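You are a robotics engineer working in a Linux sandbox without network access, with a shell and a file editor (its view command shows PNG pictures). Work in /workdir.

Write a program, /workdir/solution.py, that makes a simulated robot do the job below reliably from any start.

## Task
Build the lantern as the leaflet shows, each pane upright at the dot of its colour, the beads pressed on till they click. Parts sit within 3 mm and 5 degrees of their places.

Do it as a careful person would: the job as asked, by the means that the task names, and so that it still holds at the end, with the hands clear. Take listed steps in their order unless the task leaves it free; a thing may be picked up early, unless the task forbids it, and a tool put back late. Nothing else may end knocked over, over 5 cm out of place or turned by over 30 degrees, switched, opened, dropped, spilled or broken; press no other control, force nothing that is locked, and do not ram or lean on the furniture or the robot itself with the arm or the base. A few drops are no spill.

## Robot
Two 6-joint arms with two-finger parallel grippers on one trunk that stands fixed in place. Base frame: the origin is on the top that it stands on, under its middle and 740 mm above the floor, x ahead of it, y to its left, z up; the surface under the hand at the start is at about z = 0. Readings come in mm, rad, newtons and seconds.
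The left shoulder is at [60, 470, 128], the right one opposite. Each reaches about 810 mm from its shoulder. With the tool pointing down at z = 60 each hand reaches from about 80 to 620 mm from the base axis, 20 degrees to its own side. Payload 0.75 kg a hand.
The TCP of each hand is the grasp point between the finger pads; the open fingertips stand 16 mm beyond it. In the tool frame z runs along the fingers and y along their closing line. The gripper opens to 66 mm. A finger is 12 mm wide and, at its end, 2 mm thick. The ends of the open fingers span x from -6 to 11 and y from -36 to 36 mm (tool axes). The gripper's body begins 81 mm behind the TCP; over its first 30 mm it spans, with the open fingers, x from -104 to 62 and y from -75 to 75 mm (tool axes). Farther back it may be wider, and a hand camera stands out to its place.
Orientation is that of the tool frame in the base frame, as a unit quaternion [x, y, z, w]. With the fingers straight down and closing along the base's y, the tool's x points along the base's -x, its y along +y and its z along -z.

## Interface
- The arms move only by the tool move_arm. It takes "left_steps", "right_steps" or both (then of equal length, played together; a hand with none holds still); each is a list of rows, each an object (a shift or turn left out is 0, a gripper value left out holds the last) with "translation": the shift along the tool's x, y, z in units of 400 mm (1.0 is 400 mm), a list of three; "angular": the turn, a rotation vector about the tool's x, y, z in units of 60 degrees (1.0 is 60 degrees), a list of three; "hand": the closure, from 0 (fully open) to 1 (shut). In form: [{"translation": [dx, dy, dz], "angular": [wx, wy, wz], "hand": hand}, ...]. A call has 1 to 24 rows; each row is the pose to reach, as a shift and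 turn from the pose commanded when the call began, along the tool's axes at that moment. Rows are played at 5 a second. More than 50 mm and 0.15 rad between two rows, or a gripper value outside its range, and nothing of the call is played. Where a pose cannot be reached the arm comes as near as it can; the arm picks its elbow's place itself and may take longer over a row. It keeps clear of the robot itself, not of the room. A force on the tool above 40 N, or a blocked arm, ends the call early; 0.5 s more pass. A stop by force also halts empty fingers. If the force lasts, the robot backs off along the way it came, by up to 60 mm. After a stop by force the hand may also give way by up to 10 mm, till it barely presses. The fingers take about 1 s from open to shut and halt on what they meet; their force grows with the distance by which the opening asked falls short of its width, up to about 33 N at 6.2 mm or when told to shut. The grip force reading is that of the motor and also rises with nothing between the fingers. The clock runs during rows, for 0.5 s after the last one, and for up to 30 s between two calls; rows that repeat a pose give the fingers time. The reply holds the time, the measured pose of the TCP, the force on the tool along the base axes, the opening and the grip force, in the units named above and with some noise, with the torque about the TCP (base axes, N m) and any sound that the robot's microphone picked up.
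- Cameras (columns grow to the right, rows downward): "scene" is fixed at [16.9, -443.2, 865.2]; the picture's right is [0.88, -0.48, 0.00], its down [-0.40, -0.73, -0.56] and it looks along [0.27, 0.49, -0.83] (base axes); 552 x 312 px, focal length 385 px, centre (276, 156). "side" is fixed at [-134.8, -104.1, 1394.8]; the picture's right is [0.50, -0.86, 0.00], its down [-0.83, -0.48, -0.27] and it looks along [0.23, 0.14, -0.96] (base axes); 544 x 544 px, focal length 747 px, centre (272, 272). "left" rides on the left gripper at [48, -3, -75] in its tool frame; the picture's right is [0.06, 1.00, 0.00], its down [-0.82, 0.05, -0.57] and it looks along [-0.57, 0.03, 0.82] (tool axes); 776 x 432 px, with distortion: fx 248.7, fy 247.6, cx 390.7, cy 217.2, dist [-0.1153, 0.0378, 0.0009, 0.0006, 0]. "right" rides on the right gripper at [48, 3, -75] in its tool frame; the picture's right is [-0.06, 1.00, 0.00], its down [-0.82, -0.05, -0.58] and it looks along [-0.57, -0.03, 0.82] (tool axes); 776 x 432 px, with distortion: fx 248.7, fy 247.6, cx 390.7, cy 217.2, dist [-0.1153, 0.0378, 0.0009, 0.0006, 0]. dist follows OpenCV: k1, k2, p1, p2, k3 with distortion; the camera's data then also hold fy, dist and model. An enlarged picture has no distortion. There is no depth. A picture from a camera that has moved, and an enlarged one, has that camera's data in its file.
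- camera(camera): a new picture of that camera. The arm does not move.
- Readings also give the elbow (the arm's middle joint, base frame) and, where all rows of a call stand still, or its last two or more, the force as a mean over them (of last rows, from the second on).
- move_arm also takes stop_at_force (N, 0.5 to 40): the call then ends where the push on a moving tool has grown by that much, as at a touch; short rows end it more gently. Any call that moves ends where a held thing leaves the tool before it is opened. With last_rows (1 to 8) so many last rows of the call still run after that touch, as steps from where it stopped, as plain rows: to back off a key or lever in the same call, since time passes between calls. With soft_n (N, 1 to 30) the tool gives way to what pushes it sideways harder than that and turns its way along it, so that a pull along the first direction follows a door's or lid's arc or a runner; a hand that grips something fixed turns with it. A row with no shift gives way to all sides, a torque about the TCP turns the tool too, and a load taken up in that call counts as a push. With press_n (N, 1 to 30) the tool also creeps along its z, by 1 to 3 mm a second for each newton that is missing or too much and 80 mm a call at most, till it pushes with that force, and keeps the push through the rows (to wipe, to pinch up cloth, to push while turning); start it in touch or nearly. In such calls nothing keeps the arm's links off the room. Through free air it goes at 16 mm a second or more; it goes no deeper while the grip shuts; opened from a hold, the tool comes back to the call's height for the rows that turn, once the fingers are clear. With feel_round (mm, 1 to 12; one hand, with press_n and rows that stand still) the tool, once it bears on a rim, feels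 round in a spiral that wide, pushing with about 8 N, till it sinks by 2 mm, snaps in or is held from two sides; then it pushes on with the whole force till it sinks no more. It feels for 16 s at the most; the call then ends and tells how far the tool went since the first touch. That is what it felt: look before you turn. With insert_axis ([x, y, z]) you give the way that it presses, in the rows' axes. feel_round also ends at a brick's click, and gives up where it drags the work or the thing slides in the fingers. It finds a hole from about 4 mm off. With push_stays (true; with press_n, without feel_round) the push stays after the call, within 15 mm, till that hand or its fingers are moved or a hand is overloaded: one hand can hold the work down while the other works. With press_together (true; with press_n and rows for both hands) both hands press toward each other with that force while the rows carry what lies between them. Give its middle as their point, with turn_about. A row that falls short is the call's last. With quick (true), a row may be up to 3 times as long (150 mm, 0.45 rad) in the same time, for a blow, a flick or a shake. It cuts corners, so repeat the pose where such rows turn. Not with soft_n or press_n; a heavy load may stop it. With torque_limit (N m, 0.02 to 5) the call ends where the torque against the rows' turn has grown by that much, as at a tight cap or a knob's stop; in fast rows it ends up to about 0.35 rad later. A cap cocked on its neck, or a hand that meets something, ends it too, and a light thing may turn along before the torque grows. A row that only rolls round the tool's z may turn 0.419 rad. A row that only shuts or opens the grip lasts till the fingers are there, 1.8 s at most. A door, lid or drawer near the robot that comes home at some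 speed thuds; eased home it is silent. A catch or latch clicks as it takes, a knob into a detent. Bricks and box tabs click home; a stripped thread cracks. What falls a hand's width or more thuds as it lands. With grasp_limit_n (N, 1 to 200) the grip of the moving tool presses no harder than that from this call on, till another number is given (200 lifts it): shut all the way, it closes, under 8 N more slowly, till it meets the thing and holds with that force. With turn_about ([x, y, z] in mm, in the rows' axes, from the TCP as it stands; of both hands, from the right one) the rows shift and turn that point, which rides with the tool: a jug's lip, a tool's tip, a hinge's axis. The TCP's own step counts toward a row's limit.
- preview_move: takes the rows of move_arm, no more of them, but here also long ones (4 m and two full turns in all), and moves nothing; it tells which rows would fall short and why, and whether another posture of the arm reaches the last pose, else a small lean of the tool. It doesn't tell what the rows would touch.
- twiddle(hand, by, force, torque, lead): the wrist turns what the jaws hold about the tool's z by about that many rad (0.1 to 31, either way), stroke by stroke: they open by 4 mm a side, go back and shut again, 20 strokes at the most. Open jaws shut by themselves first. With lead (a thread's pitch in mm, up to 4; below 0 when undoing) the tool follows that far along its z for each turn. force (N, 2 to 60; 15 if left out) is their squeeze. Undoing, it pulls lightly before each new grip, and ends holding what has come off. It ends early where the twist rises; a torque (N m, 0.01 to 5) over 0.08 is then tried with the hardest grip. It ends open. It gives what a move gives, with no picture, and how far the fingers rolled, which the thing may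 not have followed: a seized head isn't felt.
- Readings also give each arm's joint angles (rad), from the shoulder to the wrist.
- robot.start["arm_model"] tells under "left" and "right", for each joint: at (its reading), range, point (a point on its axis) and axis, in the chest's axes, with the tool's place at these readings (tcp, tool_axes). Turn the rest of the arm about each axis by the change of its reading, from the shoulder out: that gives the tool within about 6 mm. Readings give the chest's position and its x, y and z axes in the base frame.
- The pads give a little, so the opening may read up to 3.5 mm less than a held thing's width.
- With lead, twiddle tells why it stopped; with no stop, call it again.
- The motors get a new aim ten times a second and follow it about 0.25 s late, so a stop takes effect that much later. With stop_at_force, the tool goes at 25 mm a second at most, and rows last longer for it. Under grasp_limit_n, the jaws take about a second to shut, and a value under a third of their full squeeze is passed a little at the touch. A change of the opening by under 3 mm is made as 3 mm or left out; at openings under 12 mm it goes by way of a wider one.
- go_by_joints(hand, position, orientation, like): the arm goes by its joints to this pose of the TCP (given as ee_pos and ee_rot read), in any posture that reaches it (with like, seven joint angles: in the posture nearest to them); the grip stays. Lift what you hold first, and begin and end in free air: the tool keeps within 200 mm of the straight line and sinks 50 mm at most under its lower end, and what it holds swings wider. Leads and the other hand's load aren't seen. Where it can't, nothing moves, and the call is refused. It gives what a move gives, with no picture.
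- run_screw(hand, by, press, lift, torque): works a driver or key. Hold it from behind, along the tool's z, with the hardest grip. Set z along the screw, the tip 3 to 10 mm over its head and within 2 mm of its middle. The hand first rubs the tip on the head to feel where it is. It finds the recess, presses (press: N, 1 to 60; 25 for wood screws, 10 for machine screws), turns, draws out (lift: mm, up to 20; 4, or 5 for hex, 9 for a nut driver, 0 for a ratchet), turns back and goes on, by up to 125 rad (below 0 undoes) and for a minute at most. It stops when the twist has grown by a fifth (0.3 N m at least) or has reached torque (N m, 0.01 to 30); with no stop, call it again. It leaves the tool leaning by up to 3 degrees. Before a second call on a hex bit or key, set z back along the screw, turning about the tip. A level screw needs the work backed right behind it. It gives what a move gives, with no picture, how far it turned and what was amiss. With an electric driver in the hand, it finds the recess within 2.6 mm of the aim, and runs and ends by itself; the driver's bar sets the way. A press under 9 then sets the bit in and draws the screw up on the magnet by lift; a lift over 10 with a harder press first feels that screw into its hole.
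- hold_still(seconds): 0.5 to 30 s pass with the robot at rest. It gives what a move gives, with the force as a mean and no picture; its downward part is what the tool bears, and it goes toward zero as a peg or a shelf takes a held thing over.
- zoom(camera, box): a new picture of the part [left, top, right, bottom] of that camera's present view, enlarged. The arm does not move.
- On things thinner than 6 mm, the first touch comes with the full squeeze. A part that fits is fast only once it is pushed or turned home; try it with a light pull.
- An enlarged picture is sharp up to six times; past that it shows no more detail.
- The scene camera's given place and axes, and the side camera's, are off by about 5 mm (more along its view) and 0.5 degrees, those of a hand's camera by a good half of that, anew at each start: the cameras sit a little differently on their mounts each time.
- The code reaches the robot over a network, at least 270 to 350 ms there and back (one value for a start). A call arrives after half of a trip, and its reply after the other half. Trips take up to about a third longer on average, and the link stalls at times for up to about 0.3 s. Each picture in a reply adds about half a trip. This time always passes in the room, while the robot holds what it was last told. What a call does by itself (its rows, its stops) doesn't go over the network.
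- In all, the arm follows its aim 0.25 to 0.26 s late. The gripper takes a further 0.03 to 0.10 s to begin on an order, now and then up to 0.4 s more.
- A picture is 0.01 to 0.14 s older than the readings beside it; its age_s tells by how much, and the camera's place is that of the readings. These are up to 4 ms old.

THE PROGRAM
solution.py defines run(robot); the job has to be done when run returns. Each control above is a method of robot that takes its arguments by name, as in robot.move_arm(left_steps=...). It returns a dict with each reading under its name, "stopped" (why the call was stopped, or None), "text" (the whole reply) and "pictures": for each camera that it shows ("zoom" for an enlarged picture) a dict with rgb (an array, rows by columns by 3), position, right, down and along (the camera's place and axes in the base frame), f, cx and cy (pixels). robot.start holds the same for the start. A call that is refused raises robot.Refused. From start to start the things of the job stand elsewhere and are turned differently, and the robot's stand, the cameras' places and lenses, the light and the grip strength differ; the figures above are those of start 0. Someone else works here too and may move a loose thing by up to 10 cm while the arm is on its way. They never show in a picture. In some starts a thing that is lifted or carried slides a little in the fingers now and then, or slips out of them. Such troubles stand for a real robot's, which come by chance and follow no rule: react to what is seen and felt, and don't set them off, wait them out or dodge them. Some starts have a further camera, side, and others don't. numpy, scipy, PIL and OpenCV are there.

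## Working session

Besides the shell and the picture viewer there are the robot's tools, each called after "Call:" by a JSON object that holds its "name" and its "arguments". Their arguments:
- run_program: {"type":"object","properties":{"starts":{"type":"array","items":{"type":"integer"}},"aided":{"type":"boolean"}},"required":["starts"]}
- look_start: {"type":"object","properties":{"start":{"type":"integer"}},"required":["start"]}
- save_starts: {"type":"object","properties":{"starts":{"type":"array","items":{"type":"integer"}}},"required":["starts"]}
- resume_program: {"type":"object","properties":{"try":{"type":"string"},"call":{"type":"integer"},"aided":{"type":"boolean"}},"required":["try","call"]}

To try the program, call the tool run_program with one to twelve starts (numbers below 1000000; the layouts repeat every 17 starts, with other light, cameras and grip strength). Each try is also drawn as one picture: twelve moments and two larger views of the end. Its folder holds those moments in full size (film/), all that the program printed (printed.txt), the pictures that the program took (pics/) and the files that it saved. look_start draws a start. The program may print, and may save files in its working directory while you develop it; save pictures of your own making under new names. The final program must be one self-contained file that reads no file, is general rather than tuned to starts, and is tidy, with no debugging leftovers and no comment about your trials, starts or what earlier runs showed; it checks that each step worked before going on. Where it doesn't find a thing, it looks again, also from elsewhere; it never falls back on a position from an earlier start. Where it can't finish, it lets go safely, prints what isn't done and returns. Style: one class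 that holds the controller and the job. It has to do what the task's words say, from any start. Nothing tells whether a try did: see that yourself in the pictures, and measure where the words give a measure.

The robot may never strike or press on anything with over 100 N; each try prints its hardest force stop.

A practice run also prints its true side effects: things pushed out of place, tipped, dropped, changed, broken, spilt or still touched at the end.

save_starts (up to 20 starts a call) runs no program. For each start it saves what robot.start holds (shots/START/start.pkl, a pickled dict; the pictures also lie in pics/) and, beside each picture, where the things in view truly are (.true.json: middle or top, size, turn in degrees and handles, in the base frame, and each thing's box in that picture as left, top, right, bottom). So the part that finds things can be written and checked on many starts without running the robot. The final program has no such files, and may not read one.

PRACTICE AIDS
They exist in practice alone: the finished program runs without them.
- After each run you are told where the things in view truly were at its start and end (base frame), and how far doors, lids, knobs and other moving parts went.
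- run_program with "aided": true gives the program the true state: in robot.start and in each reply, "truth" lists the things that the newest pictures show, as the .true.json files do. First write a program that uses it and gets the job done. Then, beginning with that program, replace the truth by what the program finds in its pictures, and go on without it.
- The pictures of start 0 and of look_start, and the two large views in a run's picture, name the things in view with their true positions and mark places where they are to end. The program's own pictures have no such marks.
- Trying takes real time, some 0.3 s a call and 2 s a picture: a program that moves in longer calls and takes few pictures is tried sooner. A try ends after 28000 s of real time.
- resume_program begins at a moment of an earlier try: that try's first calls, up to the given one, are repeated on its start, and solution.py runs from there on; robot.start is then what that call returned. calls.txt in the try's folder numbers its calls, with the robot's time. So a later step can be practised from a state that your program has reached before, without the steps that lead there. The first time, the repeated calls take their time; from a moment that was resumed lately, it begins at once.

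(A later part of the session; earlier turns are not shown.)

```bash
sed -n 850,1230p /tmp/sol.py
```

```text
ROOM = 25.0         # kept round the arm and its load on the way
HOVER = 140.0       # the height of a part's foot when it is brought over the base
LIFT = 35.0         # how far a part goes straight up from the table
RELEASE = 14.0      # how far the fingers open to let a part go
FLAT = np.array([1, 1, 0, 0, 0, 1.0])                   # the play of a thing that stands on the table
FINEST = 3.5        # pixels to a mm, at most, in an enlarged picture
VIEW_PLAY = np.array([1.0] * 3 + [0.3 * DEG] * 3)
PANE_PLAY = np.array([1.5, 1.5, 0, 0, 1.5 * DEG, 0])    # in its slot of the block
LYING = shift(z=12) @ turn(Y, QUARTER) @ shift(z=-45)   # a post on its side
STOCK = {"leaflet": 1, "block": 1, "roof": 1, "post": 4, "light": 1, "bead": 4}
# The share of a part's outline that must be found for the part to count as seen.
LEAST = {"light": 0.45, "post": 0.5, "pane": 0.5, "roof": 0.5, "bead": 0.25}
# The widths of the searches that are made for a part at each degree of doubt about where it is.
SEARCHES = {0.25: (0.5,), 1: (1, 0.4), 5: (3, 1, 0.4)}
# How high above its seat a part's foot comes free of what it slides on or into.
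ENTRY = {"light": 5.0, "post": ROD_TIP - DECK, "pane": POST_TOP - DECK,
         "roof": ROD_TIP - POST_TOP, "bead": ROD_TIP - ROOF_TOP}
# How hard, in N, a part may be pushed before it has entered its seat.
TOUCH = {"light": 5, "post": 5, "pane": 5, "roof": 5, "bead": 10}
# How far above its seat a part may be let go.
LOOSE = {"light": 3.4, "post": 8.0, "pane": 8.0, "roof": 4.0, "bead": 4.0}


def play_of(length, angle):
    return np.array([length] * 3 + [angle * DEG] * 3)


def new_thing(kind, form, local, parent=None):
    return SimpleNamespace(kind=kind, hold=kind, shape=form, local=local, parent=parent, rest=np.eye(4),
                           colour=None, seated=False, likeness=1.0, misses=0)


def corners(thing, tools=None):
    boxes = thing.shape.boxes
    return apply(pose_of(thing, tools), skin([(boxes[:, 0].min(axis=0), boxes[:, 1].max(axis=0))], 999))


class Lantern:
    """Drives both arms, keeps track of the parts and puts them together."""

    def __init__(self, robot):
        self.robot, self.reply = robot, robot.start
        self.lenses = {name: robot.start["pictures"][name] for name in HANDS + ("scene",)}
        self.balance = {name: table_grey(lens) for name, lens in self.lenses.items()}
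        self.nominal = {hand: nominal_arm(robot.start, hand) for hand in HANDS}
        for hand, arm in self.nominal.items():
            arm.camera = inv(self.reading(hand)) @ camera_pose(self.lenses[hand])
        self.arms = {hand: corrected_arm(self.nominal[hand], 0 * ERROR_PLAY) for hand in HANDS}
        self.drives = {hand: SimpleNamespace() for hand in HANDS}
        for hand in HANDS:
            self.lose_aim(hand)
        self.fixtures = np.vstack([MAST] + [FOOT + (*arm.root[:2, 3], 0) for arm in self.nominal.values()])
        self.fixture_cloud = skin(self.fixtures, 14)
        self.floor = 260.0      # nothing goes lower till the table has been looked over
        self.scene, self.base, self.dots, self.table, self.eases = [], None, {}, None, {}
        self.snaps, self.troubles = 0, (RuntimeError, robot.Refused)
        self.barred = {hand: [] for hand in HANDS}      # postures that an arm has failed at
        self.duds = []                                  # spots where a close look found nothing
        self.rng = np.random.default_rng(0)

    # ------------------------------------------------------------ readings

    def call(self, control, **arguments):
        """Uses one of the robot's controls, and counts the beads that are heard to snap on or pop off."""
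        reply = getattr(self.robot, control)(**arguments)
        heard = " ".join(re.findall("heard:.*", reply["text"]))
        self.snaps += len(re.findall("snap|click", heard)) - heard.count("pop")
        return reply

    def reading(self, hand):
        pose = shift(*self.reply[hand + "_ee_pos"])
        pose[:3, :3] = Rotation.from_quat(self.reply[hand + "_ee_rot"]).as_matrix()
        return pose

    def angles(self, hand):
        return arm_angles(self.nominal[hand], self.reading(hand)) + self.arms[hand].offsets

    def tool(self, hand):
        return tool_pose(self.arms[hand], self.angles(hand))

    def tools(self):
        return {hand: self.tool(hand) for hand in HANDS}

    def gap(self, hand):
        return self.reply[hand + "_finger_gap"]

    def load(self, hand):
        return next((thing for thing in self.scene if thing.parent == hand), None)

    # ------------------------------------------------------------ moving

    def lose_aim(self, hand):
        """Goes on from the reading, where the pose that the robot aims at isn't known."""
        vars(self.drives[hand]).update(aim=self.reading(hand), goal=self.angles(hand), lead=-sag(self.angles(hand)),
                                       slack=np.zeros(6), known=False)

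    def correct(self, hand, by):
        """Takes an arm's angles to be by so much larger than they were thought to be."""
        self.arms[hand].offsets = self.arms[hand].offsets + by
        self.drives[hand].goal = self.drives[hand].goal + by

    def renew_aim(self, hand):
        """Gives the robot a known pose to aim at."""
        drive = self.drives[hand]
        angles = self.angles(hand)
        pose = tool_pose(self.nominal[hand], angles + sag(angles) - self.arms[hand].offsets)
        try:
            self.reply = self.call("go_by_joints", hand=hand, position=pose[:3, 3].tolist(),
                                   orientation=Rotation.from_matrix(pose[:3, :3]).as_quat().tolist(),
                                   like=self.reply[hand + "_joint angles"])
        except self.robot.Refused:
            return
        self.lose_aim(hand)
        if not self.reply["stopped"]:
            drive.aim, drive.known, drive.lead = pose, True, np.zeros(6)

    def play(self, hand, path, gap=None, push=0.0, **limits):
        """Sends an arm through these angles, each a little ahead for friction, and by push. Returns
        whether it went all the way."""
        drive, aims = self.drives[hand], [self.drives[hand].aim]
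        if not np.isfinite(path).all():
            raise RuntimeError("a pose is out of reach")
        for angles in path:
            drive.slack = np.clip(drive.slack + 6 * (angles - drive.goal), -FRICTION, FRICTION)
            drive.goal = angles
            ahead = angles + sag(angles) + drive.lead + drive.slack + push
            aims.extend(between(aims[-1], tool_pose(self.nominal[hand], ahead - self.arms[hand].offsets), 48, 340))
        closure = {} if gap is None else {"hand": 1 - gap / OPEN}
        for first in range(1, len(aims), 24):
            moves = [untwist(inv(drive.aim) @ aim) for aim in aims[first:first + 24]]
            rows = [{"translation": (move[:3] / 400).tolist(), "angular": (move[3:] / (60 * DEG)).tolist(), **closure}
                    for move in moves]
            self.reply = self.call("move_arm", **{hand + "_steps": rows}, **limits)
            drive.aim = aims[first + len(rows) - 1]
            if "out of reach" in self.reply["text"]:
                self.barred[hand].append(drive.goal)
            if "out of reach" in self.reply["text"] or self.reply["stopped"]:
                self.lose_aim(hand)
                return False
        return True

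    def set_gap(self, hand, gap):
        self.play(hand, [self.drives[hand].goal] * 2, gap)

    def shut_on(self, hand, thing):
        """Shuts the fingers as hard as a thing bears. Returns whether they hold it."""
        self.play(hand, [self.drives[hand].goal] * 2, 0, grasp_limit_n=GRIPS[thing.hold].squeeze)
        return self.holds(hand, thing)

    def slide(self, hand, pose, step=8.0, push=0.0):
        """Moves the tool in a straight line, by so many mm a row."""
        arm = self.arms[hand]
        poses = between(tool_pose(arm, self.drives[hand].goal), pose, step)
        path = arm_angles(arm, np.concatenate([poses, poses[-1:]]))
        if np.abs(np.diff(np.vstack([self.drives[hand].goal, path]), axis=0)).max() > 0.5:
            raise RuntimeError("the wrist is at its end")
        return self.play(hand, path, push=push)

    def make_up(self, hand, pose, share=0.8):
        """Makes up, in later moves, for a share of what the tool is short of a pose. Returns that."""
        drive, short = self.drives[hand], np.clip(arm_angles(self.arms[hand], pose) - self.angles(hand), -0.02, 0.02)
        drive.lead = np.clip(drive.lead + share * np.nan_to_num(short), -0.04, 0.04)
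        return short

    def settle(self, hand, pose, within, tries):
        """Moves the tool to a pose nearby, and makes up for what it falls short till the pads are
        within so many mm. Returns whether nothing held it back."""
        drive, going = self.drives[hand], self.slide(hand, pose)
        for fade in 0.8 ** np.arange(tries):
            if not going or np.abs(apply(self.tool(hand) - pose, (0, 0, PAD))).max() < within:
                break
            drive.slack = np.clip(drive.slack + 4 * self.make_up(hand, pose, 0.7 * fade) * fade, -FRICTION, FRICTION)
            going = self.play(hand, [drive.goal] * 2)
        return going and np.abs(apply(self.tool(hand) - pose, (0, 0, PAD))).max() < within + 3

    def travel(self, hand, goal, gap=None):
        """Takes an arm to a posture by a free way. The fingers narrow to gap before, or widen to it after."""
        drive = self.drives[hand]
        if not np.isfinite(goal).all():
            raise RuntimeError("a pose is out of reach")
        if gap is not None and gap < self.gap(hand) - 3:
            self.set_gap(hand, gap)
        self.correct(hand, self.arms[hand].usual - self.arms[hand].offsets)
        if not drive.known and self.clearance(hand, self.angles(hand)[None])[0] > 12:
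            self.renew_aim(hand)
        for stop in self.route(hand, goal):
            drive.lead = drive.lead * (not drive.known)
            speed = 0.75 if self.load(hand) else 1.0
            poses = tool_pose(self.arms[hand], np.linspace(drive.goal, stop, 9))
            steps = np.array([untwist(move) for move in inv(poses[:-1]) @ poses[1:]])
            shifted, turned = np.linalg.norm(steps.reshape(-1, 2, 3), axis=2).max(axis=0)
            count = int(8 * max(shifted / 36, turned / 0.11) / speed) + 1
            parts = np.r_[np.arange(1, count + 1) / count, 1][:, None]
            if not self.play(hand, drive.goal + parts * (stop - drive.goal)):
                raise RuntimeError(f"the {hand} arm was stopped on its way")
            if span(self.angles(hand), stop) > 30:
                self.lose_aim(hand)
                self.barred[hand].append(stop)
                raise RuntimeError(f"the {hand} arm didn't get where it was sent")
        if gap is not None and gap > self.gap(hand) + 3:
            self.set_gap(hand, gap)

    def park(self, hand):
        x, y = self.arms[hand].root[:2, 3]
        goal = arm_angles(self.arms[hand], shift(x + 230, y, 350) @ turn(Y, np.pi))
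        if span(self.angles(hand), goal) > 30:
            self.travel(hand, goal)

    # ------------------------------------------------------------ keeping clear

    def arm_points(self, hand, angles, gap=None):
        """Points over an arm and its gripper: as it is, with its load, or empty and open by gap."""
        frames, load = arm_frames(self.arms[hand], angles), self.load(hand)
        parts = list(zip(frames, link_points(round(self.gap(hand) if gap is None else gap))))
        if load and gap is None:
            parts.append((frames[2] @ load.local, load.shape.cloud))
        return np.concatenate([apply(pose, points) for pose, points in parts], axis=-2)

    def obstacles(self, hand, ignore=None, other_arm=True):
        """Search trees of the things and of the other arm, each with the extra room that it needs."""
        things = [t for t in self.scene if t.parent not in HANDS and t is not ignore]
        clouds = [(np.vstack([self.fixture_cloud] + [apply(pose_of(t), t.shape.cloud) for t in things]), 0.0)]
        if other_arm:
            clouds.append((self.arm_points(OTHER[hand], self.angles(OTHER[hand])), 25.0))
        return [(cKDTree(cloud), extra) for cloud, extra in clouds]

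    def clearance(self, hand, angles, gap=None, obstacles=None):
        """How near an arm comes to anything in each of these postures, up to a little over ROOM."""
        points, back = self.arm_points(hand, angles, gap), inv(tool_pose(self.arms[hand], angles))
        links = sum(len(part) for part in link_points(0)[:2])
        room = np.minimum(points[:, links:, 2].min(axis=1) - self.floor, ROOM + 10)
        for tree, extra in obstacles or self.obstacles(hand):
            distances, numbers = tree.query(points, distance_upper_bound=ROOM + 10 + extra)
            nearest = np.take_along_axis(numbers, np.argpartition(distances, 50)[:, :50], axis=1) % tree.n
            inner = box_distance(apply(back, tree.data[nearest]), gripper_boxes(self.gap(hand) if gap is None else gap))
            room = np.minimum(room, np.minimum(distances.min(axis=1), inner) - extra)
        return room

    def allowed(self, hand, angles, spare):
        """Which postures have this much comfort and lie away from those that the arm has failed at."""
        fine = comfort(self.arms[hand], angles) > spare
        for barred in self.barred[hand]:
            fine &= span(angles, barred) > 45
        return fine

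    def route(self, hand, goal, room=ROOM):
        """The stops of a short way to a posture that leaves this much room, or else a little less."""
        arm, obstacles = self.arms[hand], self.obstacles(hand)
        ends = np.array([self.drives[hand].goal, goal])
        at_ends = self.clearance(hand, ends, obstacles=obstacles)

        def free(a, b):
            way = np.linspace(a, b, int(span(a, b) / 22) + 3)[1:-1]
            need = np.minimum((at_ends - 2 + room / 200 * span(way[:, None], ends)).min(axis=1), room)
            return all(np.all(self.clearance(hand, way[i::3], obstacles=obstacles) > need[i::3])
                       for i in range(min(3, len(way))))

        if free(*ends):
            return ends[1:]
        poses = tool_pose(arm, ends)
        near = [arm_angles(arm, moved) for far in (60, 130, 220)
                for moved in (shift(z=far) @ poses, poses @ shift(z=-far))]
        near += [ends + (0, rise, 0, 0, 0, 0) for rise in (0.15, 0.3, 0.5)]
        mixed = ends[0] + self.rng.uniform(0, 1, (60, 6)) * (ends[1] - ends[0])
        mixed += self.rng.normal((0, 0.35, 0, 0, 0, 0), 0.25, (60, 6))
        stops = np.vstack(near + [mixed])
        stops = stops[self.allowed(hand, stops, 0)]
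        stops = np.vstack([ends, stops[self.clearance(hand, stops, obstacles=obstacles) > room]])
        lengths, tried = span(stops[:, None], stops) + 120, set()
        lengths[0, 1] = lengths[1, 0] = np.inf
        for _ in range(150):
            before, way = dijkstra(lengths, indices=1, return_predecessors=True)[1], [0]
            while way[-1] not in (1, -9999):
                way.append(before[way[-1]])
            if way[-1] != 1:
                break
            for leg in zip(way, way[1:]):
                if leg not in tried and not free(*stops[list(leg)]):
                    lengths[leg] = lengths[leg[::-1]] = np.inf
                    break
                tried.add(leg)
            else:
                return stops[way[1:]]
        if room > 10:
            return self.route(hand, goal, 0.6 * room)
        self.barred[hand].append(goal)
        raise RuntimeError(f"the {hand} arm finds no free way")

    # ------------------------------------------------------------ looking

    def snap(self, camera, points=None):
        """An enlarged picture round these points, or of the whole view, with the arms' readings."""
        lens = self.lenses[camera]
        size = np.array(lens["rgb"].shape[1::-1])
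        low, high = 0 * size, size
        if points is not None:
            pose = self.tool(camera) @ self.arms[camera].camera if camera in HANDS else camera_pose(lens)
            eye = SimpleNamespace(pose=pose, focal=lens["f"], centre=(lens["cx"], lens["cy"]))
            pixels = project(eye, points).clip(0, size)
            least = max(1 / 6, lens["f"] / FINEST / np.linalg.norm(points.mean(axis=0) - pose[:3, 3]))
            half = size * np.clip(np.max((np.ptp(pixels, axis=0) * 1.1 + 8) / size), min(least, 1), 1) / 2
            middle = np.clip((pixels.min(axis=0) + pixels.max(axis=0)) / 2, half, size - half)
            low, high = middle - half, middle + half
        part = np.r_[low, high].clip(0, np.tile(size, 2))
        picture = self.call("zoom", camera=camera, box=part.tolist())["pictures"]["zoom"]
        read = {hand: self.reading(hand) for hand in HANDS}
        if camera in HANDS:
            read[camera] = camera_pose(picture) @ inv(self.nominal[camera].camera)
        return SimpleNamespace(camera=camera, picture=picture, gaps={hand: self.gap(hand) for hand in HANDS},
                               angles={hand: arm_angles(self.nominal[hand], read[hand]) for hand in HANDS})

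    def view(self, shot):
        """A picture placed by what is now known of the arms."""
        view = make_view(shot.picture, self.balance[shot.camera], shot.camera)
        view.robot = [(np.eye(4), self.fixtures)]
        for hand, arm in self.arms.items():
            solids = arm_solids(arm, shot.angles[hand] + arm.offsets, shot.gaps[hand])
            view.tools[hand] = solids[2][0]
            if hand == shot.camera:
                view.pose, solids = view.tools[hand] @ arm.camera, [(view.tools[hand], solids[2][1][:-1])]
            view.robot += solids
        return view

    def look(self, camera, points=None):
        return self.view(self.snap(camera, points))

    def viewpoints(self, hand, points, elevations, distances, rolls, aside=22, pans=(0,), ignore=None):
        """Postures from which a hand's camera looks at some points, with the directions of sight and the
        share of the points that nothing hides. The tool is rolled, panned and tilted aside from each."""
        arm, middle = self.arms[hand], points.mean(axis=0)
        grid = np.meshgrid(np.arange(0, 360, 15) * DEG, np.array(elevations) * DEG, distances)
        bearing, elevation, distance = map(np.ravel, grid)
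        eyes = shift(*middle) @ turn(Z, bearing) @ turn(Y, QUARTER + elevation) @ shift(z=-distance)
        turns = np.array([turn(Z, roll * DEG) @ turn(X, pan * DEG) for roll in rolls for pan in pans])
        poses = eyes[:, None] @ turns @ turn(Y, aside * DEG) @ shift(*-arm.camera[:3, 3])
        angles = arm_angles(arm, poses)
        fine = self.allowed(hand, angles, 0.1) & (poses[..., 2, 3] > self.floor + ROOM) & (poses[..., 0, 3] > 0)
        tools, other = self.tools(), OTHER[hand]
        solids = [(np.eye(4), self.fixtures)] + arm_solids(self.arms[other], self.angles(other), self.gap(other))
        solids += [(pose_of(t, tools), t.shape.boxes) for t in self.scene if t is not ignore]
        shown = np.zeros(len(eyes))
        for i in np.flatnonzero(fine.any(axis=1)):
            shown[i] = 1 - np.any([hidden(points, eyes[i, :3, 3], *solid, own=True) for solid in solids], axis=0).mean()
        rows = np.nonzero(fine)[0]
        return angles[fine], eyes[rows, :3, 2], shown[rows]

    def best_free(self, hand, angles, merits):
        """The number of the best of these postures that is free."""
        obstacles = self.obstacles(hand)
        order = np.argsort(span(angles, self.angles(hand)) / 5000 - merits)
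        for first in range(0, len(order), 20):
            few = order[first:first + 20]
            few = few[self.clearance(hand, angles[few], None if self.load(hand) else OPEN, obstacles) > ROOM]
            if len(few):
                return few[0]
        raise RuntimeError(f"the {hand} camera finds no place to look from")

    def go_best(self, hand, angles, merits, tries=3):
        """Takes an arm to the best of these postures that it can get to, and returns the number of that."""
        best = self.best_free(hand, angles, merits)
        try:
            self.travel(hand, angles[best], None if self.load(hand) else OPEN)
        except RuntimeError:
            if tries == 1 or self.reply["stopped"]:
                raise
            return self.go_best(hand, angles, merits - 9 * (span(angles, angles[best]) < 120), tries - 1)
        return best

    def locate(self, thing, views, play, least=0.3):
        """Fits a thing to some views. If it isn't there, it stays as it was and False is returned."""
        before, scene = thing.local, [t for t in self.scene if t is not thing] + [thing]
        gain, shares = fit(views, loose(thing, play), scene, (1, 0.33))
        if len(views) > 1:
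            shares = refine(views, [loose(thing, play / 3)] + [loose(view, VIEW_PLAY) for view in views], scene)
        share, count = shares[id(thing)]
        if gain < 0.2 or share < least or count < 15:
            thing.local = before
        return thing.local is not before

    # ------------------------------------------------------------ getting to know the table
```

```bash
sed -n 1230,1610p /tmp/sol.py
```

```text
    def look_over(self, hand, wide=0.0):
        """Pictures of a hand's side of the table from high above."""
        side, shots = np.sign(self.arms[hand].root[1, 3]), []
        for x, y in ((400, 420), (145, 220), (380, 30)):
            points = oblong(60, 60, 0, np.array([x, side * y]) + self.rng.uniform(-wide, wide, 2))
            angles, sights, shown = self.viewpoints(hand, points, (50, 65, 80), (470, 540), range(-180, 180, 30), 12)
            with contextlib.suppress(RuntimeError):
                self.go_best(hand, angles, shown - sights[:, 2] + self.rng.uniform(0, wide / 300, len(shown)))
            shots.append(self.snap(hand))
        self.park(hand)
        return shots

    def find_base(self, shots):
        """The base's rough pose, from the picture that shows it best."""
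        found = []
        for view in map(self.view, shots):
            base = new_thing("base", base_shape(), next(likely_places([view], base_shape(), {}, [])))
            gain, shares = fit([view], loose(base, FLAT * play_of(10, 7)), [base], (1, 0.4))
            share, count = shares[id(base)]
            found.append((gain * share * min(count, 100), base))
        return max(found, key=lambda pair: pair[0])[1]

    def look_at_base(self, hand, shots):
        """Close pictures of the base from several sides. Two of the whole view are added to shots."""
        points = corners(self.base)
        angles, _, shown = self.viewpoints(hand, points, (30, 42, 55, 70, 82), (300, 380, 480, 600, 720),
                                           range(-160, 180, 40), 15, (-35, 0, 35), self.base)
        far = np.linalg.norm(tool_pose(self.arms[hand], angles)[:, :3, 3] - points.mean(axis=0), axis=1)
        visited, close = [np.full(6, 9.0)], []
        for count in range(8):
            novelty = np.linalg.norm((angles[:, None] - visited) * (3, 1.5, 1.5, 1, 1, 0.4), axis=2).min(axis=1)
            best = self.go_best(hand, angles, np.minimum(novelty, 2) + 3 * shown - far / 600)
            visited.append(angles[best])
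            close.append(self.snap(hand, points + (0.1 + far[best] / 1200) * (points - points.mean(axis=0))))
            if count % 4 == 0:
                shots.append(self.snap(hand))
        self.park(hand)
        return close

    def sight_base(self, shot, play):
        """A picture's view, moved within a play till it shows the base where that stands; or None."""
        view, scene = self.view(shot), [self.base]
        view.robot = []
        for scale in (1, np.array([1, 1, 1, 0.3, 0.3, 0.5])):
            seek([view], loose(view, play * scale), scene, things=scene)
        return view if refine([view], [loose(view, play_of(12, 6))], scene, scene)[id(self.base)][0] > 0.55 else None

    def adopt(self, errors):
        for hand in HANDS:
            self.drives[hand].goal = self.drives[hand].goal + errors[hand][:6] - self.arms[hand].offsets
            self.arms[hand] = corrected_arm(self.nominal[hand], errors[hand])

    def calibrate(self, close):
        """Finds out from close pictures of the base how it and the arms truly stand, and the colours
        of its dots. Returns whether that worked."""
        for play, limit in ((play_of(8, 3.2), 30), (play_of(4, 1), 1.5), (play_of(2, 0.5), 1.5)):
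            pairs = [(shot, view) for shot in close if (view := self.sight_base(shot, play))]
            if min(sum(shot.camera == hand for shot, _ in pairs) for hand in HANDS) < 4:
                self.adopt(dict.fromkeys(HANDS, 0 * ERROR_PLAY))
                return False
            dots = apply(self.base.local, circle(DOT_OUT, DECK, count=4))
            sightings = [(shot.camera, shot.angles[shot.camera], inv(view.pose) @ self.base.local)
                         for shot, view in pairs]
            errors, self.base.local, misses = solve_errors(self.nominal, sightings, self.base.local)
            self.adopt(errors)
            strays = [id(shot) for (shot, _), miss in zip(pairs, misses) if miss > limit]
            close = [shot for shot in close if id(shot) not in strays]
        colours = np.array([sum(sample(colour_map(view, colour), project(view, dots)[None])[0] for _, view in pairs)
                            for colour in PANE_COLOURS])
        sides = max(itertools.permutations(range(4)), key=lambda order: colours[range(4), order].sum())
        self.dots = dict(zip(PANE_COLOURS, sides))
        return True

    def try_out(self, kind, pose, views):
        """A thing fitted to the views from a rough pose, with how much it looks like its kind."""
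        thing = new_thing(kind, SHAPES[kind](), pose)
        play = FLAT * play_of(4 + thing.shape.boxes[0, 1, 0] / 20, 8 if thing.shape.symmetry < 24 else 0)
        gain, shares = fit(views, loose(thing, play), self.scene + [thing], (1, 0.5))
        share, points = shares[id(thing)]
        thing.likeness = gain * share * points / (points + 40)
        return thing

    def find(self, kind, count, views, known):
        """Adds to the scene what looks like this kind of thing, till that many clearly do."""
        found = []
        for pose in itertools.islice(likely_places(views, SHAPES[kind](), known, self.scene), 2 * count + 3):
            starts = [pose @ turn(Z, angle * DEG) for angle in ((0, 30, 60) if kind == "post" else (0,))]
            thing = max((self.try_out(kind, start, views) for start in starts), key=lambda t: t.likeness)
            apart = min(np.linalg.norm((pose_of(t) - thing.local)[:2, 3]) for t in self.scene if t.parent not in HANDS)
            if thing.likeness > 0.08 and apart > 17:
                thing.likeness *= 0.3 ** sum(np.linalg.norm(dud - thing.local[:2, 3]) < 25 for dud in self.duds)
                self.scene.append(thing)
                found.append(thing)
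            if sum(t.likeness > 0.22 for t in found) >= count:
                break
        return found

    def find_fallen(self, views, known):
        """Adds the posts that clearly lie on their sides, each with that end as its top which is
        easier to take. Returns how many there are."""
        grips = grip_poses("post")[0]
        for count, pose in enumerate(likely_places(views, fallen_post_shape(), known, self.scene)):
            post = self.try_out("post", pose @ LYING, views)
            if post.likeness < 0.36:
                return count
            ends = [post.local, post.local @ shift(z=90) @ turn(X, np.pi)]
            costs = [min(self.table_costs(hand, post, end, grips).min() for hand in HANDS) for end in ends]
            post.rest, post.local = LYING, ends[np.argmin(costs)]
            self.scene.append(post)

    def find_panes(self, block, colours, views):
        """Adds the panes of these colours that stand in the block."""
        fits = {}
        for colour, slot in itertools.product(colours, SLOTS):
            pane = new_thing("pane", pane_shape(colour), shift(slot, 0, 6) @ turn(Z, QUARTER), block)
            pane.colour, pane.likeness = colour, seek(views, loose(pane, PANE_PLAY), [block, pane])
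            fits[colour, slot] = pane
        choices = [[fits[pair] for pair in zip(colours, slots)]
                   for slots in itertools.permutations(SLOTS, len(colours))]
        best = max(choices, key=lambda panes: sum(pane.likeness for pane in panes))
        self.scene += [pane for pane in best if pane.likeness > 0.12]

    def take_stock(self, views):
        """Finds what stands on the table. Returns whether all parts are there."""
        self.scene = [t for t in self.scene if rides_on(t, self.base) or t.parent in HANDS]
        taken, known = [t.colour or t.kind for t in self.scene], {}
        for kind, count in STOCK.items():
            count -= taken.count(kind)
            if count > 0 and kind == "post":
                count -= self.find_fallen(views, known)
            if count > 0:
                found = self.find(kind, count, views, known)
                if kind == "block" and found:
                    colours = [colour for colour in PANE_COLOURS if colour not in taken]
                    self.find_panes(max(found, key=lambda t: t.likeness), colours, views)
        names = [t.colour or t.kind for t in self.scene]
        return all(names.count(name) >= STOCK.get(name, 1) for name in PANE_COLOURS + ("roof", "post", "light", "bead"))

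    def follow_base(self, views):
        """Finds the base again, with what is on it, wherever it has got to."""
        base, built = self.base, [t for t in self.scene if rides_on(t, self.base)]
        signs = [(weight / (2 if t.kind == "post" else 1), colour, apply(inv(base.local) @ pose_of(t), points))
                 for t in built for weight, colour, points in t.shape.signs if weight > 0 or t.kind in ("base", "roof")]
        places = likely_places(views, SimpleNamespace(signs=signs, symmetry=4, boxes=base.shape.boxes), {}, [])
        before, found = base.local, []
        for base.local in [before] + list(itertools.islice(places, 3)):
            found.append((fit(views, loose(base, FLAT * play_of(8, 6)), built, (1, 0.35))[0], base.local))
        poses = max(found, key=lambda pair: pair[0])[1] @ turn(Z, np.arange(4) * QUARTER)
        dots = circle(DOT_OUT, DECK, count=4)
        merits = [0.1 * np.trace(inv(before) @ pose)
                  + sum(sample(colour_map(view, colour), project(view, apply(pose, dots[[side]]))[None]).item() / 255
                        for view in views for colour, side in self.dots.items()) for pose in poses]
        base.local = poses[np.argmax(merits)]

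    def look_round(self, wide):
        """Pictures of the whole table."""
        for hand in HANDS:
            self.park(hand)
        return [self.snap("scene")] + [shot for hand in HANDS for shot in self.look_over(hand, wide)]

    def settle_views(self, shots):
        """The views of some pictures. The fixed camera's is the first, and is set right by the base."""
        views = [self.view(shot) for shot in shots]
        seek(views[:1], loose(views[0], play_of(6, 0.5)), self.scene, things=[self.base])
        return views

    def look_again(self):
        """Finds everything anew, from other places each time, till no part is missing."""
        shots = []
        for wide in (30, 70, 110):
            shots = self.look_round(wide) + shots[1:7]
            self.follow_base([self.view(shot) for shot in shots[1:]])
            if self.take_stock(self.settle_views(shots)):
                return

    def survey(self):
        """Gets to know the arms and the table."""
        for hand in HANDS:
            self.play(hand, np.linspace(self.angles(hand), self.angles(hand) + (0, 0.3, 0, 0, 0, 0), 8))
        for wide in (0, 60, 120):
            shots = self.look_round(wide)
            self.base = self.find_base(shots)
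            self.scene = [self.base]
            if self.calibrate([shot for hand in HANDS for shot in self.look_at_base(hand, shots)]):
                break
        else:
            raise RuntimeError("the base wasn't seen well enough")
        if not self.take_stock(self.settle_views(shots)):
            self.look_again()
        self.floor = 0.0
        self.table = np.float32([pose_of(t)[:2, 3] for t in self.scene if t.likeness > 0.22]
                                + [arm.root[:2, 3] for arm in self.arms.values()])

    # ------------------------------------------------------------ choosing grips

    def hold_costs(self, hand, thing, pose, grips, rise, gap, wanted=True):
        """What it costs a hand to hold a thing at a pose, for each way round and each grip. It is
        infinite where the hand can't move in along its fingers or carry the thing up by rise. A
        single grip is one that is made already, and needs less to spare."""
        tools = pose @ ways_round(thing.kind)[:, None] @ grips
        angles = arm_angles(self.arms[hand], np.stack([tools, tools @ shift(z=-BACK), shift(z=rise) @ tools]))
        spare, margin = comfort(self.arms[hand], angles).min(axis=0), 1.0 if len(grips) > 1 else 0.1
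        smooth = np.abs(angles - angles[0]).max(axis=(0, 3)) < 1
        fine = self.allowed(hand, angles, 0.04 * margin).all(axis=0) & smooth & wanted
        costs = np.full(fine.shape, np.inf)
        if fine.any():
            obstacles = self.obstacles(hand, thing, other_arm=False)
            room = np.min([self.clearance(hand, stage[fine], gap, obstacles) for stage in angles[:2]], axis=0)
            strain = 0.12 / np.maximum(spare[fine], 0.04) + np.abs(angles[0, fine, 3]) / 4
            costs[fine] = np.where(room > 2 * margin, (7 / np.maximum(room, 3)) ** 2 + strain, np.inf)
        return costs

    def seat_costs(self, hand, thing, seat, grips, wanted=True):
        """The costs of holding a thing at its seat, and of the other hand being too near to watch."""
        pose = shift(z=LOOSE[thing.kind] * (0.5 if len(grips) > 1 else 1)) @ self.base.local @ seat
        cramped = np.linalg.norm((self.base.local - self.arms[OTHER[hand]].root)[:2, 3]) < 330
        gap = GRIPS[thing.hold].width + RELEASE
        return 14 * cramped + self.hold_costs(hand, thing, pose, grips, HOVER - pose[2, 3], gap, wanted)

    def rise(self, thing):
        """How far a thing must go straight up to come free."""
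        return HOVER - thing.local[2, 3] if thing.parent is self.base else LIFT

    def table_costs(self, hand, thing, pose, grips, wanted=True):
        return self.hold_costs(hand, thing, pose, grips, self.rise(thing), GRIPS[thing.hold].opening, wanted)

    def free_spots(self, thing):
        """Poses on the table with room for a thing, those that suit both arms best first."""
        spots = np.array(list(itertools.product(range(60, 460, 20), range(-300, 301, 20))), float)
        spots = spots[[cv2.pointPolygonTest(cv2.convexHull(self.table), spot, False) >= 0 for spot in spots]]
        cloud = self.obstacles(HANDS[0], thing, other_arm=False)[0][0].data
        radius = np.linalg.norm(apply(thing.rest, thing.shape.cloud)[:, :2], axis=1).max()
        room = cKDTree(cloud[cloud[:, 2] < 150, :2]).query(spots)[0] - radius
        angles = range(0, 360, 60) if thing.rest[Z, Z] < 0.5 else (0, 25, -25) if thing.shape.symmetry < 24 else (0,)
        far = np.max([np.linalg.norm(spots - arm.root[:2, 3], axis=1) for arm in self.arms.values()], axis=0)
        merits = np.where(room > 14, np.minimum(room, 70) - far / 2.5, -np.inf)
        while np.isfinite(merits.max()):
            spot = spots[merits.argmax()]
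            merits[np.linalg.norm(spots - spot, axis=1) < 45] = -np.inf
            yield from shift(*spot) @ turn(Z, np.array(angles) * DEG) @ thing.rest

    def relays(self, hand, thing, grips, costs, ends):
        """Ways to go on by setting a thing down, for either hand to take it anew."""
        new_grips = grip_poses(thing.hold)[0]
        for spot in itertools.islice(self.free_spots(thing), 24):
            put = costs + self.table_costs(hand, thing, spot, grips, np.isfinite(costs)).min(axis=0)
            if np.isfinite(put.min()):
                on = min((self.table_costs(taker, thing, spot, new_grips, np.isfinite(end)) + end).min()
                         for taker, end in ends.items())
                if np.isfinite(on):
                    yield SimpleNamespace(cost=put.min() + on + 6, grip=put.argmin(), spot=spot, taking=None)

    def handovers(self, hand, thing, grips, costs, ends):
        """Ways to go on by passing a pane to the other hand in the air, to and fro if need be."""
        taker, gap, spots, takings = OTHER[hand], GRIPS["pane"].opening, passing_spots(), pane_takings()
        self.eases = self.eases or {h: np.array([passing_ease(self.arms[h], t) for t in takings]) for h in HANDS}
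        meet = {h: (self.eases[h][:len(takings) // 2] > 0.1) @ (self.eases[OTHER[h]] > 0.1).T for h in HANDS}
        later = {h: np.where(meet[h], 10 + usual_passing_costs(), np.inf) for h in HANDS}
        for _ in range(4):
            ends = {h: np.minimum(ends[h], (later[h] + np.tile(ends[OTHER[h]], 2)).min(axis=1)) for h in HANDS}
        if len(grips) == 1:
            passes, eases = passing_costs(grips), [passing_ease(self.arms[hand], grips[0])]
        else:
            passes, eases = later[hand] - 10, self.eases[hand]
        sums = costs[:, None] + passes + np.tile(ends[taker], 2)
        for pair in np.argsort(sums, axis=None)[:np.isfinite(sums).sum()]:
            give, take = np.unravel_index(pair, sums.shape)
            ease = np.minimum(eases[give], self.eases[taker][take])
            for i in np.argsort(-ease)[:min(6, np.sum(ease > 0.04))]:
                angles = {h: grip_angles(self.arms[h], spots[i], grip)
                          for h, grip in ((hand, grips[give]), (taker, takings[take]))}
                room = min(self.clearance(h, a, gap, self.obstacles(h, thing, other_arm=False)).min()
                           for h, a in angles.items())
                if room > ROOM and all(self.allowed(h, a, 0).all() for h, a in angles.items()):
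                    cost = sums[give, take] + 0.3 / ease[i]
                    yield SimpleNamespace(cost=cost, grip=give, spot=spots[i], taking=takings[take])
                    break

    def way_on(self, hand, thing, grips, costs, seat):
        """Which of these grips, at these costs so far, gets a thing to its seat best. The answer
        holds the spot where the thing changes grip on its way, if it must."""
        direct = costs + self.seat_costs(hand, thing, seat, grips, np.isfinite(costs)).min(axis=0)
        ways = [SimpleNamespace(cost=direct.min() + 30 * (thing.misses > 1), grip=direct.argmin(), spot=None)]
        if ways[0].cost > 12 and np.isfinite(costs.min()):
            new_grips, extras = grip_poses(thing.hold)
            ends = {taker: extras + self.seat_costs(taker, thing, seat, new_grips).min(axis=0) for taker in HANDS}
            changes = self.handovers if thing.kind == "pane" else self.relays
            ways += itertools.islice(changes(hand, thing, grips, costs, ends), 4)
        return min(ways, key=lambda way: way.cost)

    def choose(self, things, seat):
        """The thing, the hand and the grip to begin with."""
        grips, extras = grip_poses(things[0].hold)
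        ends = {hand: self.seat_costs(hand, things[0], seat, grips).min(axis=0) for hand in HANDS}
        starts = [(thing, hand, extras + self.table_costs(hand, thing, pose_of(thing), grips))
                  for thing in things for hand in HANDS]
        starts.sort(key=lambda start: min((start[2] + ends[start[1]]).min(), start[2].min() + 12))
        for thing, hand, costs in starts:
            way = self.way_on(hand, thing, grips, costs.min(axis=0), seat)
            if np.isfinite(way.cost):
                return thing, hand, ways_round(thing.kind)[costs[:, way.grip].argmin()] @ grips[way.grip]
        if things[0].hold == "light":
            things[0].hold = "flame"
            return self.choose(things[:1], seat)
        raise RuntimeError(f"no hand can bring a {things[0].kind} to its place")

    def steps(self):
        """What goes where on the base, in the leaflet's order."""
        rods = np.array(CORNERS) * PITCH
        steps = [("light", None, shift(z=DECK))] + [("post", None, shift(*rod, DECK)) for rod in rods]
        steps += [("pane", colour, turn(Z, self.dots[colour] * QUARTER) @ shift(PITCH, 0, DECK) @ turn(Z, QUARTER))
                  for colour in PANE_COLOURS]
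        steps += [("roof", None, shift(z=POST_TOP))] + [("bead", None, shift(*rod, ROOF_TOP)) for rod in rods]
        return [SimpleNamespace(kind=kind, colour=colour, seat=seat, thing=None, hand=None)
                for kind, colour, seat in steps]

    # ------------------------------------------------------------ taking and setting down

    def go_to(self, hand, pose, gap=None):
        self.travel(hand, arm_angles(self.arms[hand], pose), gap)

    def holds(self, hand, thing):
        return 0.4 * GRIPS[thing.hold].width < self.gap(hand) < GRIPS[thing.hold].width + 3

    def close_on(self, hand, thing, grip):
        """Moves in along the fingers and shuts them on a thing."""
        pose = pose_of(thing, self.tools())
        there = self.settle(hand, pose @ grip @ shift(z=-28), 2.5, 4) and self.settle(hand, pose @ grip, 1.2, 6)
        if not (there and self.shut_on(hand, thing)):
            self.set_gap(hand, GRIPS[thing.hold].opening)
            self.slide(hand, self.tool(hand) @ shift(z=-BACK))
            raise RuntimeError(f"the fingers missed the {thing.kind}")
        thing.parent, thing.local, thing.misses = hand, inv(self.tool(hand)) @ pose, 0
        thing.local[1, 3] = 0.0
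        thing.gripped = thing.local

    def take(self, hand, thing, grip):
        """Picks a thing up from the table, the block or the base."""
        self.park(OTHER[hand])
        self.go_to(hand, pose_of(thing) @ grip @ shift(z=-BACK), GRIPS[thing.hold].opening)
        stand, rise = thing.parent or thing, self.rise(thing)
        views = [self.look(hand, np.vstack([corners(stand), corners(thing)]) + self.rng.normal(0, 8, (16, 3)))]
        if stand is self.base:
            found = self.measure(thing, views, (1, 5))
        else:
            stand.local = shift(z=-corners(stand)[:, 2].min()) @ stand.local
            found = self.locate(stand, views, np.array([3, 3, 0.6, 0, 0, 5 * DEG * (stand.shape.symmetry < 24)]))
            found |= stand is not thing and self.locate(thing, views, PANE_PLAY * (1, 0.3, 0, 0, 1, 0))
        if not found:
            self.duds.append(pose_of(thing)[:2, 3])
            raise RuntimeError(f"the {thing.kind} isn't where it was")
        self.close_on(hand, thing, grip)
        self.slide(hand, shift(z=rise) @ self.tool(hand))

    def let_go(self, hand, parent):
        """Opens the fingers a little and draws them back. The load then rides on parent."""
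        thing, tool = self.load(hand), self.tool(hand)
        thing.local = (inv(pose_of(parent)) if parent else np.eye(4)) @ tool @ thing.local
        thing.parent = parent
        self.set_gap(hand, GRIPS[thing.hold].width + RELEASE)
        self.slide(hand, tool @ shift(z=-BACK))

    def watch(self, hand, thing, points, along=None):
        """Views of a thing and of these points: from a hand's own camera, and from the other hand's
        in two directions. That one then stays, looking across the first one's line of sight, and
        along a line if one is given."""
        watcher, outer = OTHER[hand], corners(thing, self.tools())
        shown = np.vstack([points, outer] + [outer + part * (outer.mean(axis=0) - outer) for part in (0.35, 0.65)])
        elevations = (8, 16, 24) if thing.kind == "bead" else (20, 30, 42)
        angles, sights, share = self.viewpoints(watcher, shown, elevations, (260, 340, 430, 520), range(-60, 61, 30))
        if len(angles) < 40 or thing.misses > 2:
            angles, sights, share = self.viewpoints(watcher, shown, (*elevations, 54), (200, 260, 340, 460),
                                                    range(-160, 180, 40))
        far = np.linalg.norm(tool_pose(self.arms[watcher], angles)[:, :3, 3] - shown.mean(axis=0), axis=1)
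        merits, level = 3 * share - far / 1500 + self.rng.uniform(0, 0.4 * thing.misses, len(far)), unit(sights[:, :2])
        crossing = 1.2 * np.abs(level[:, None, 0] * level[:, 1] - level[:, None, 1] * level[:, 0])
        crossing -= sights @ sights.T > np.cos(12 * DEG)
        own = unit(outer.mean(axis=0) - (self.tool(hand) @ self.arms[hand].camera)[:3, 3])
        extras = 2 * np.minimum(np.linalg.norm(np.cross(sights, own), axis=1), 0.7)
        if along is None:
```

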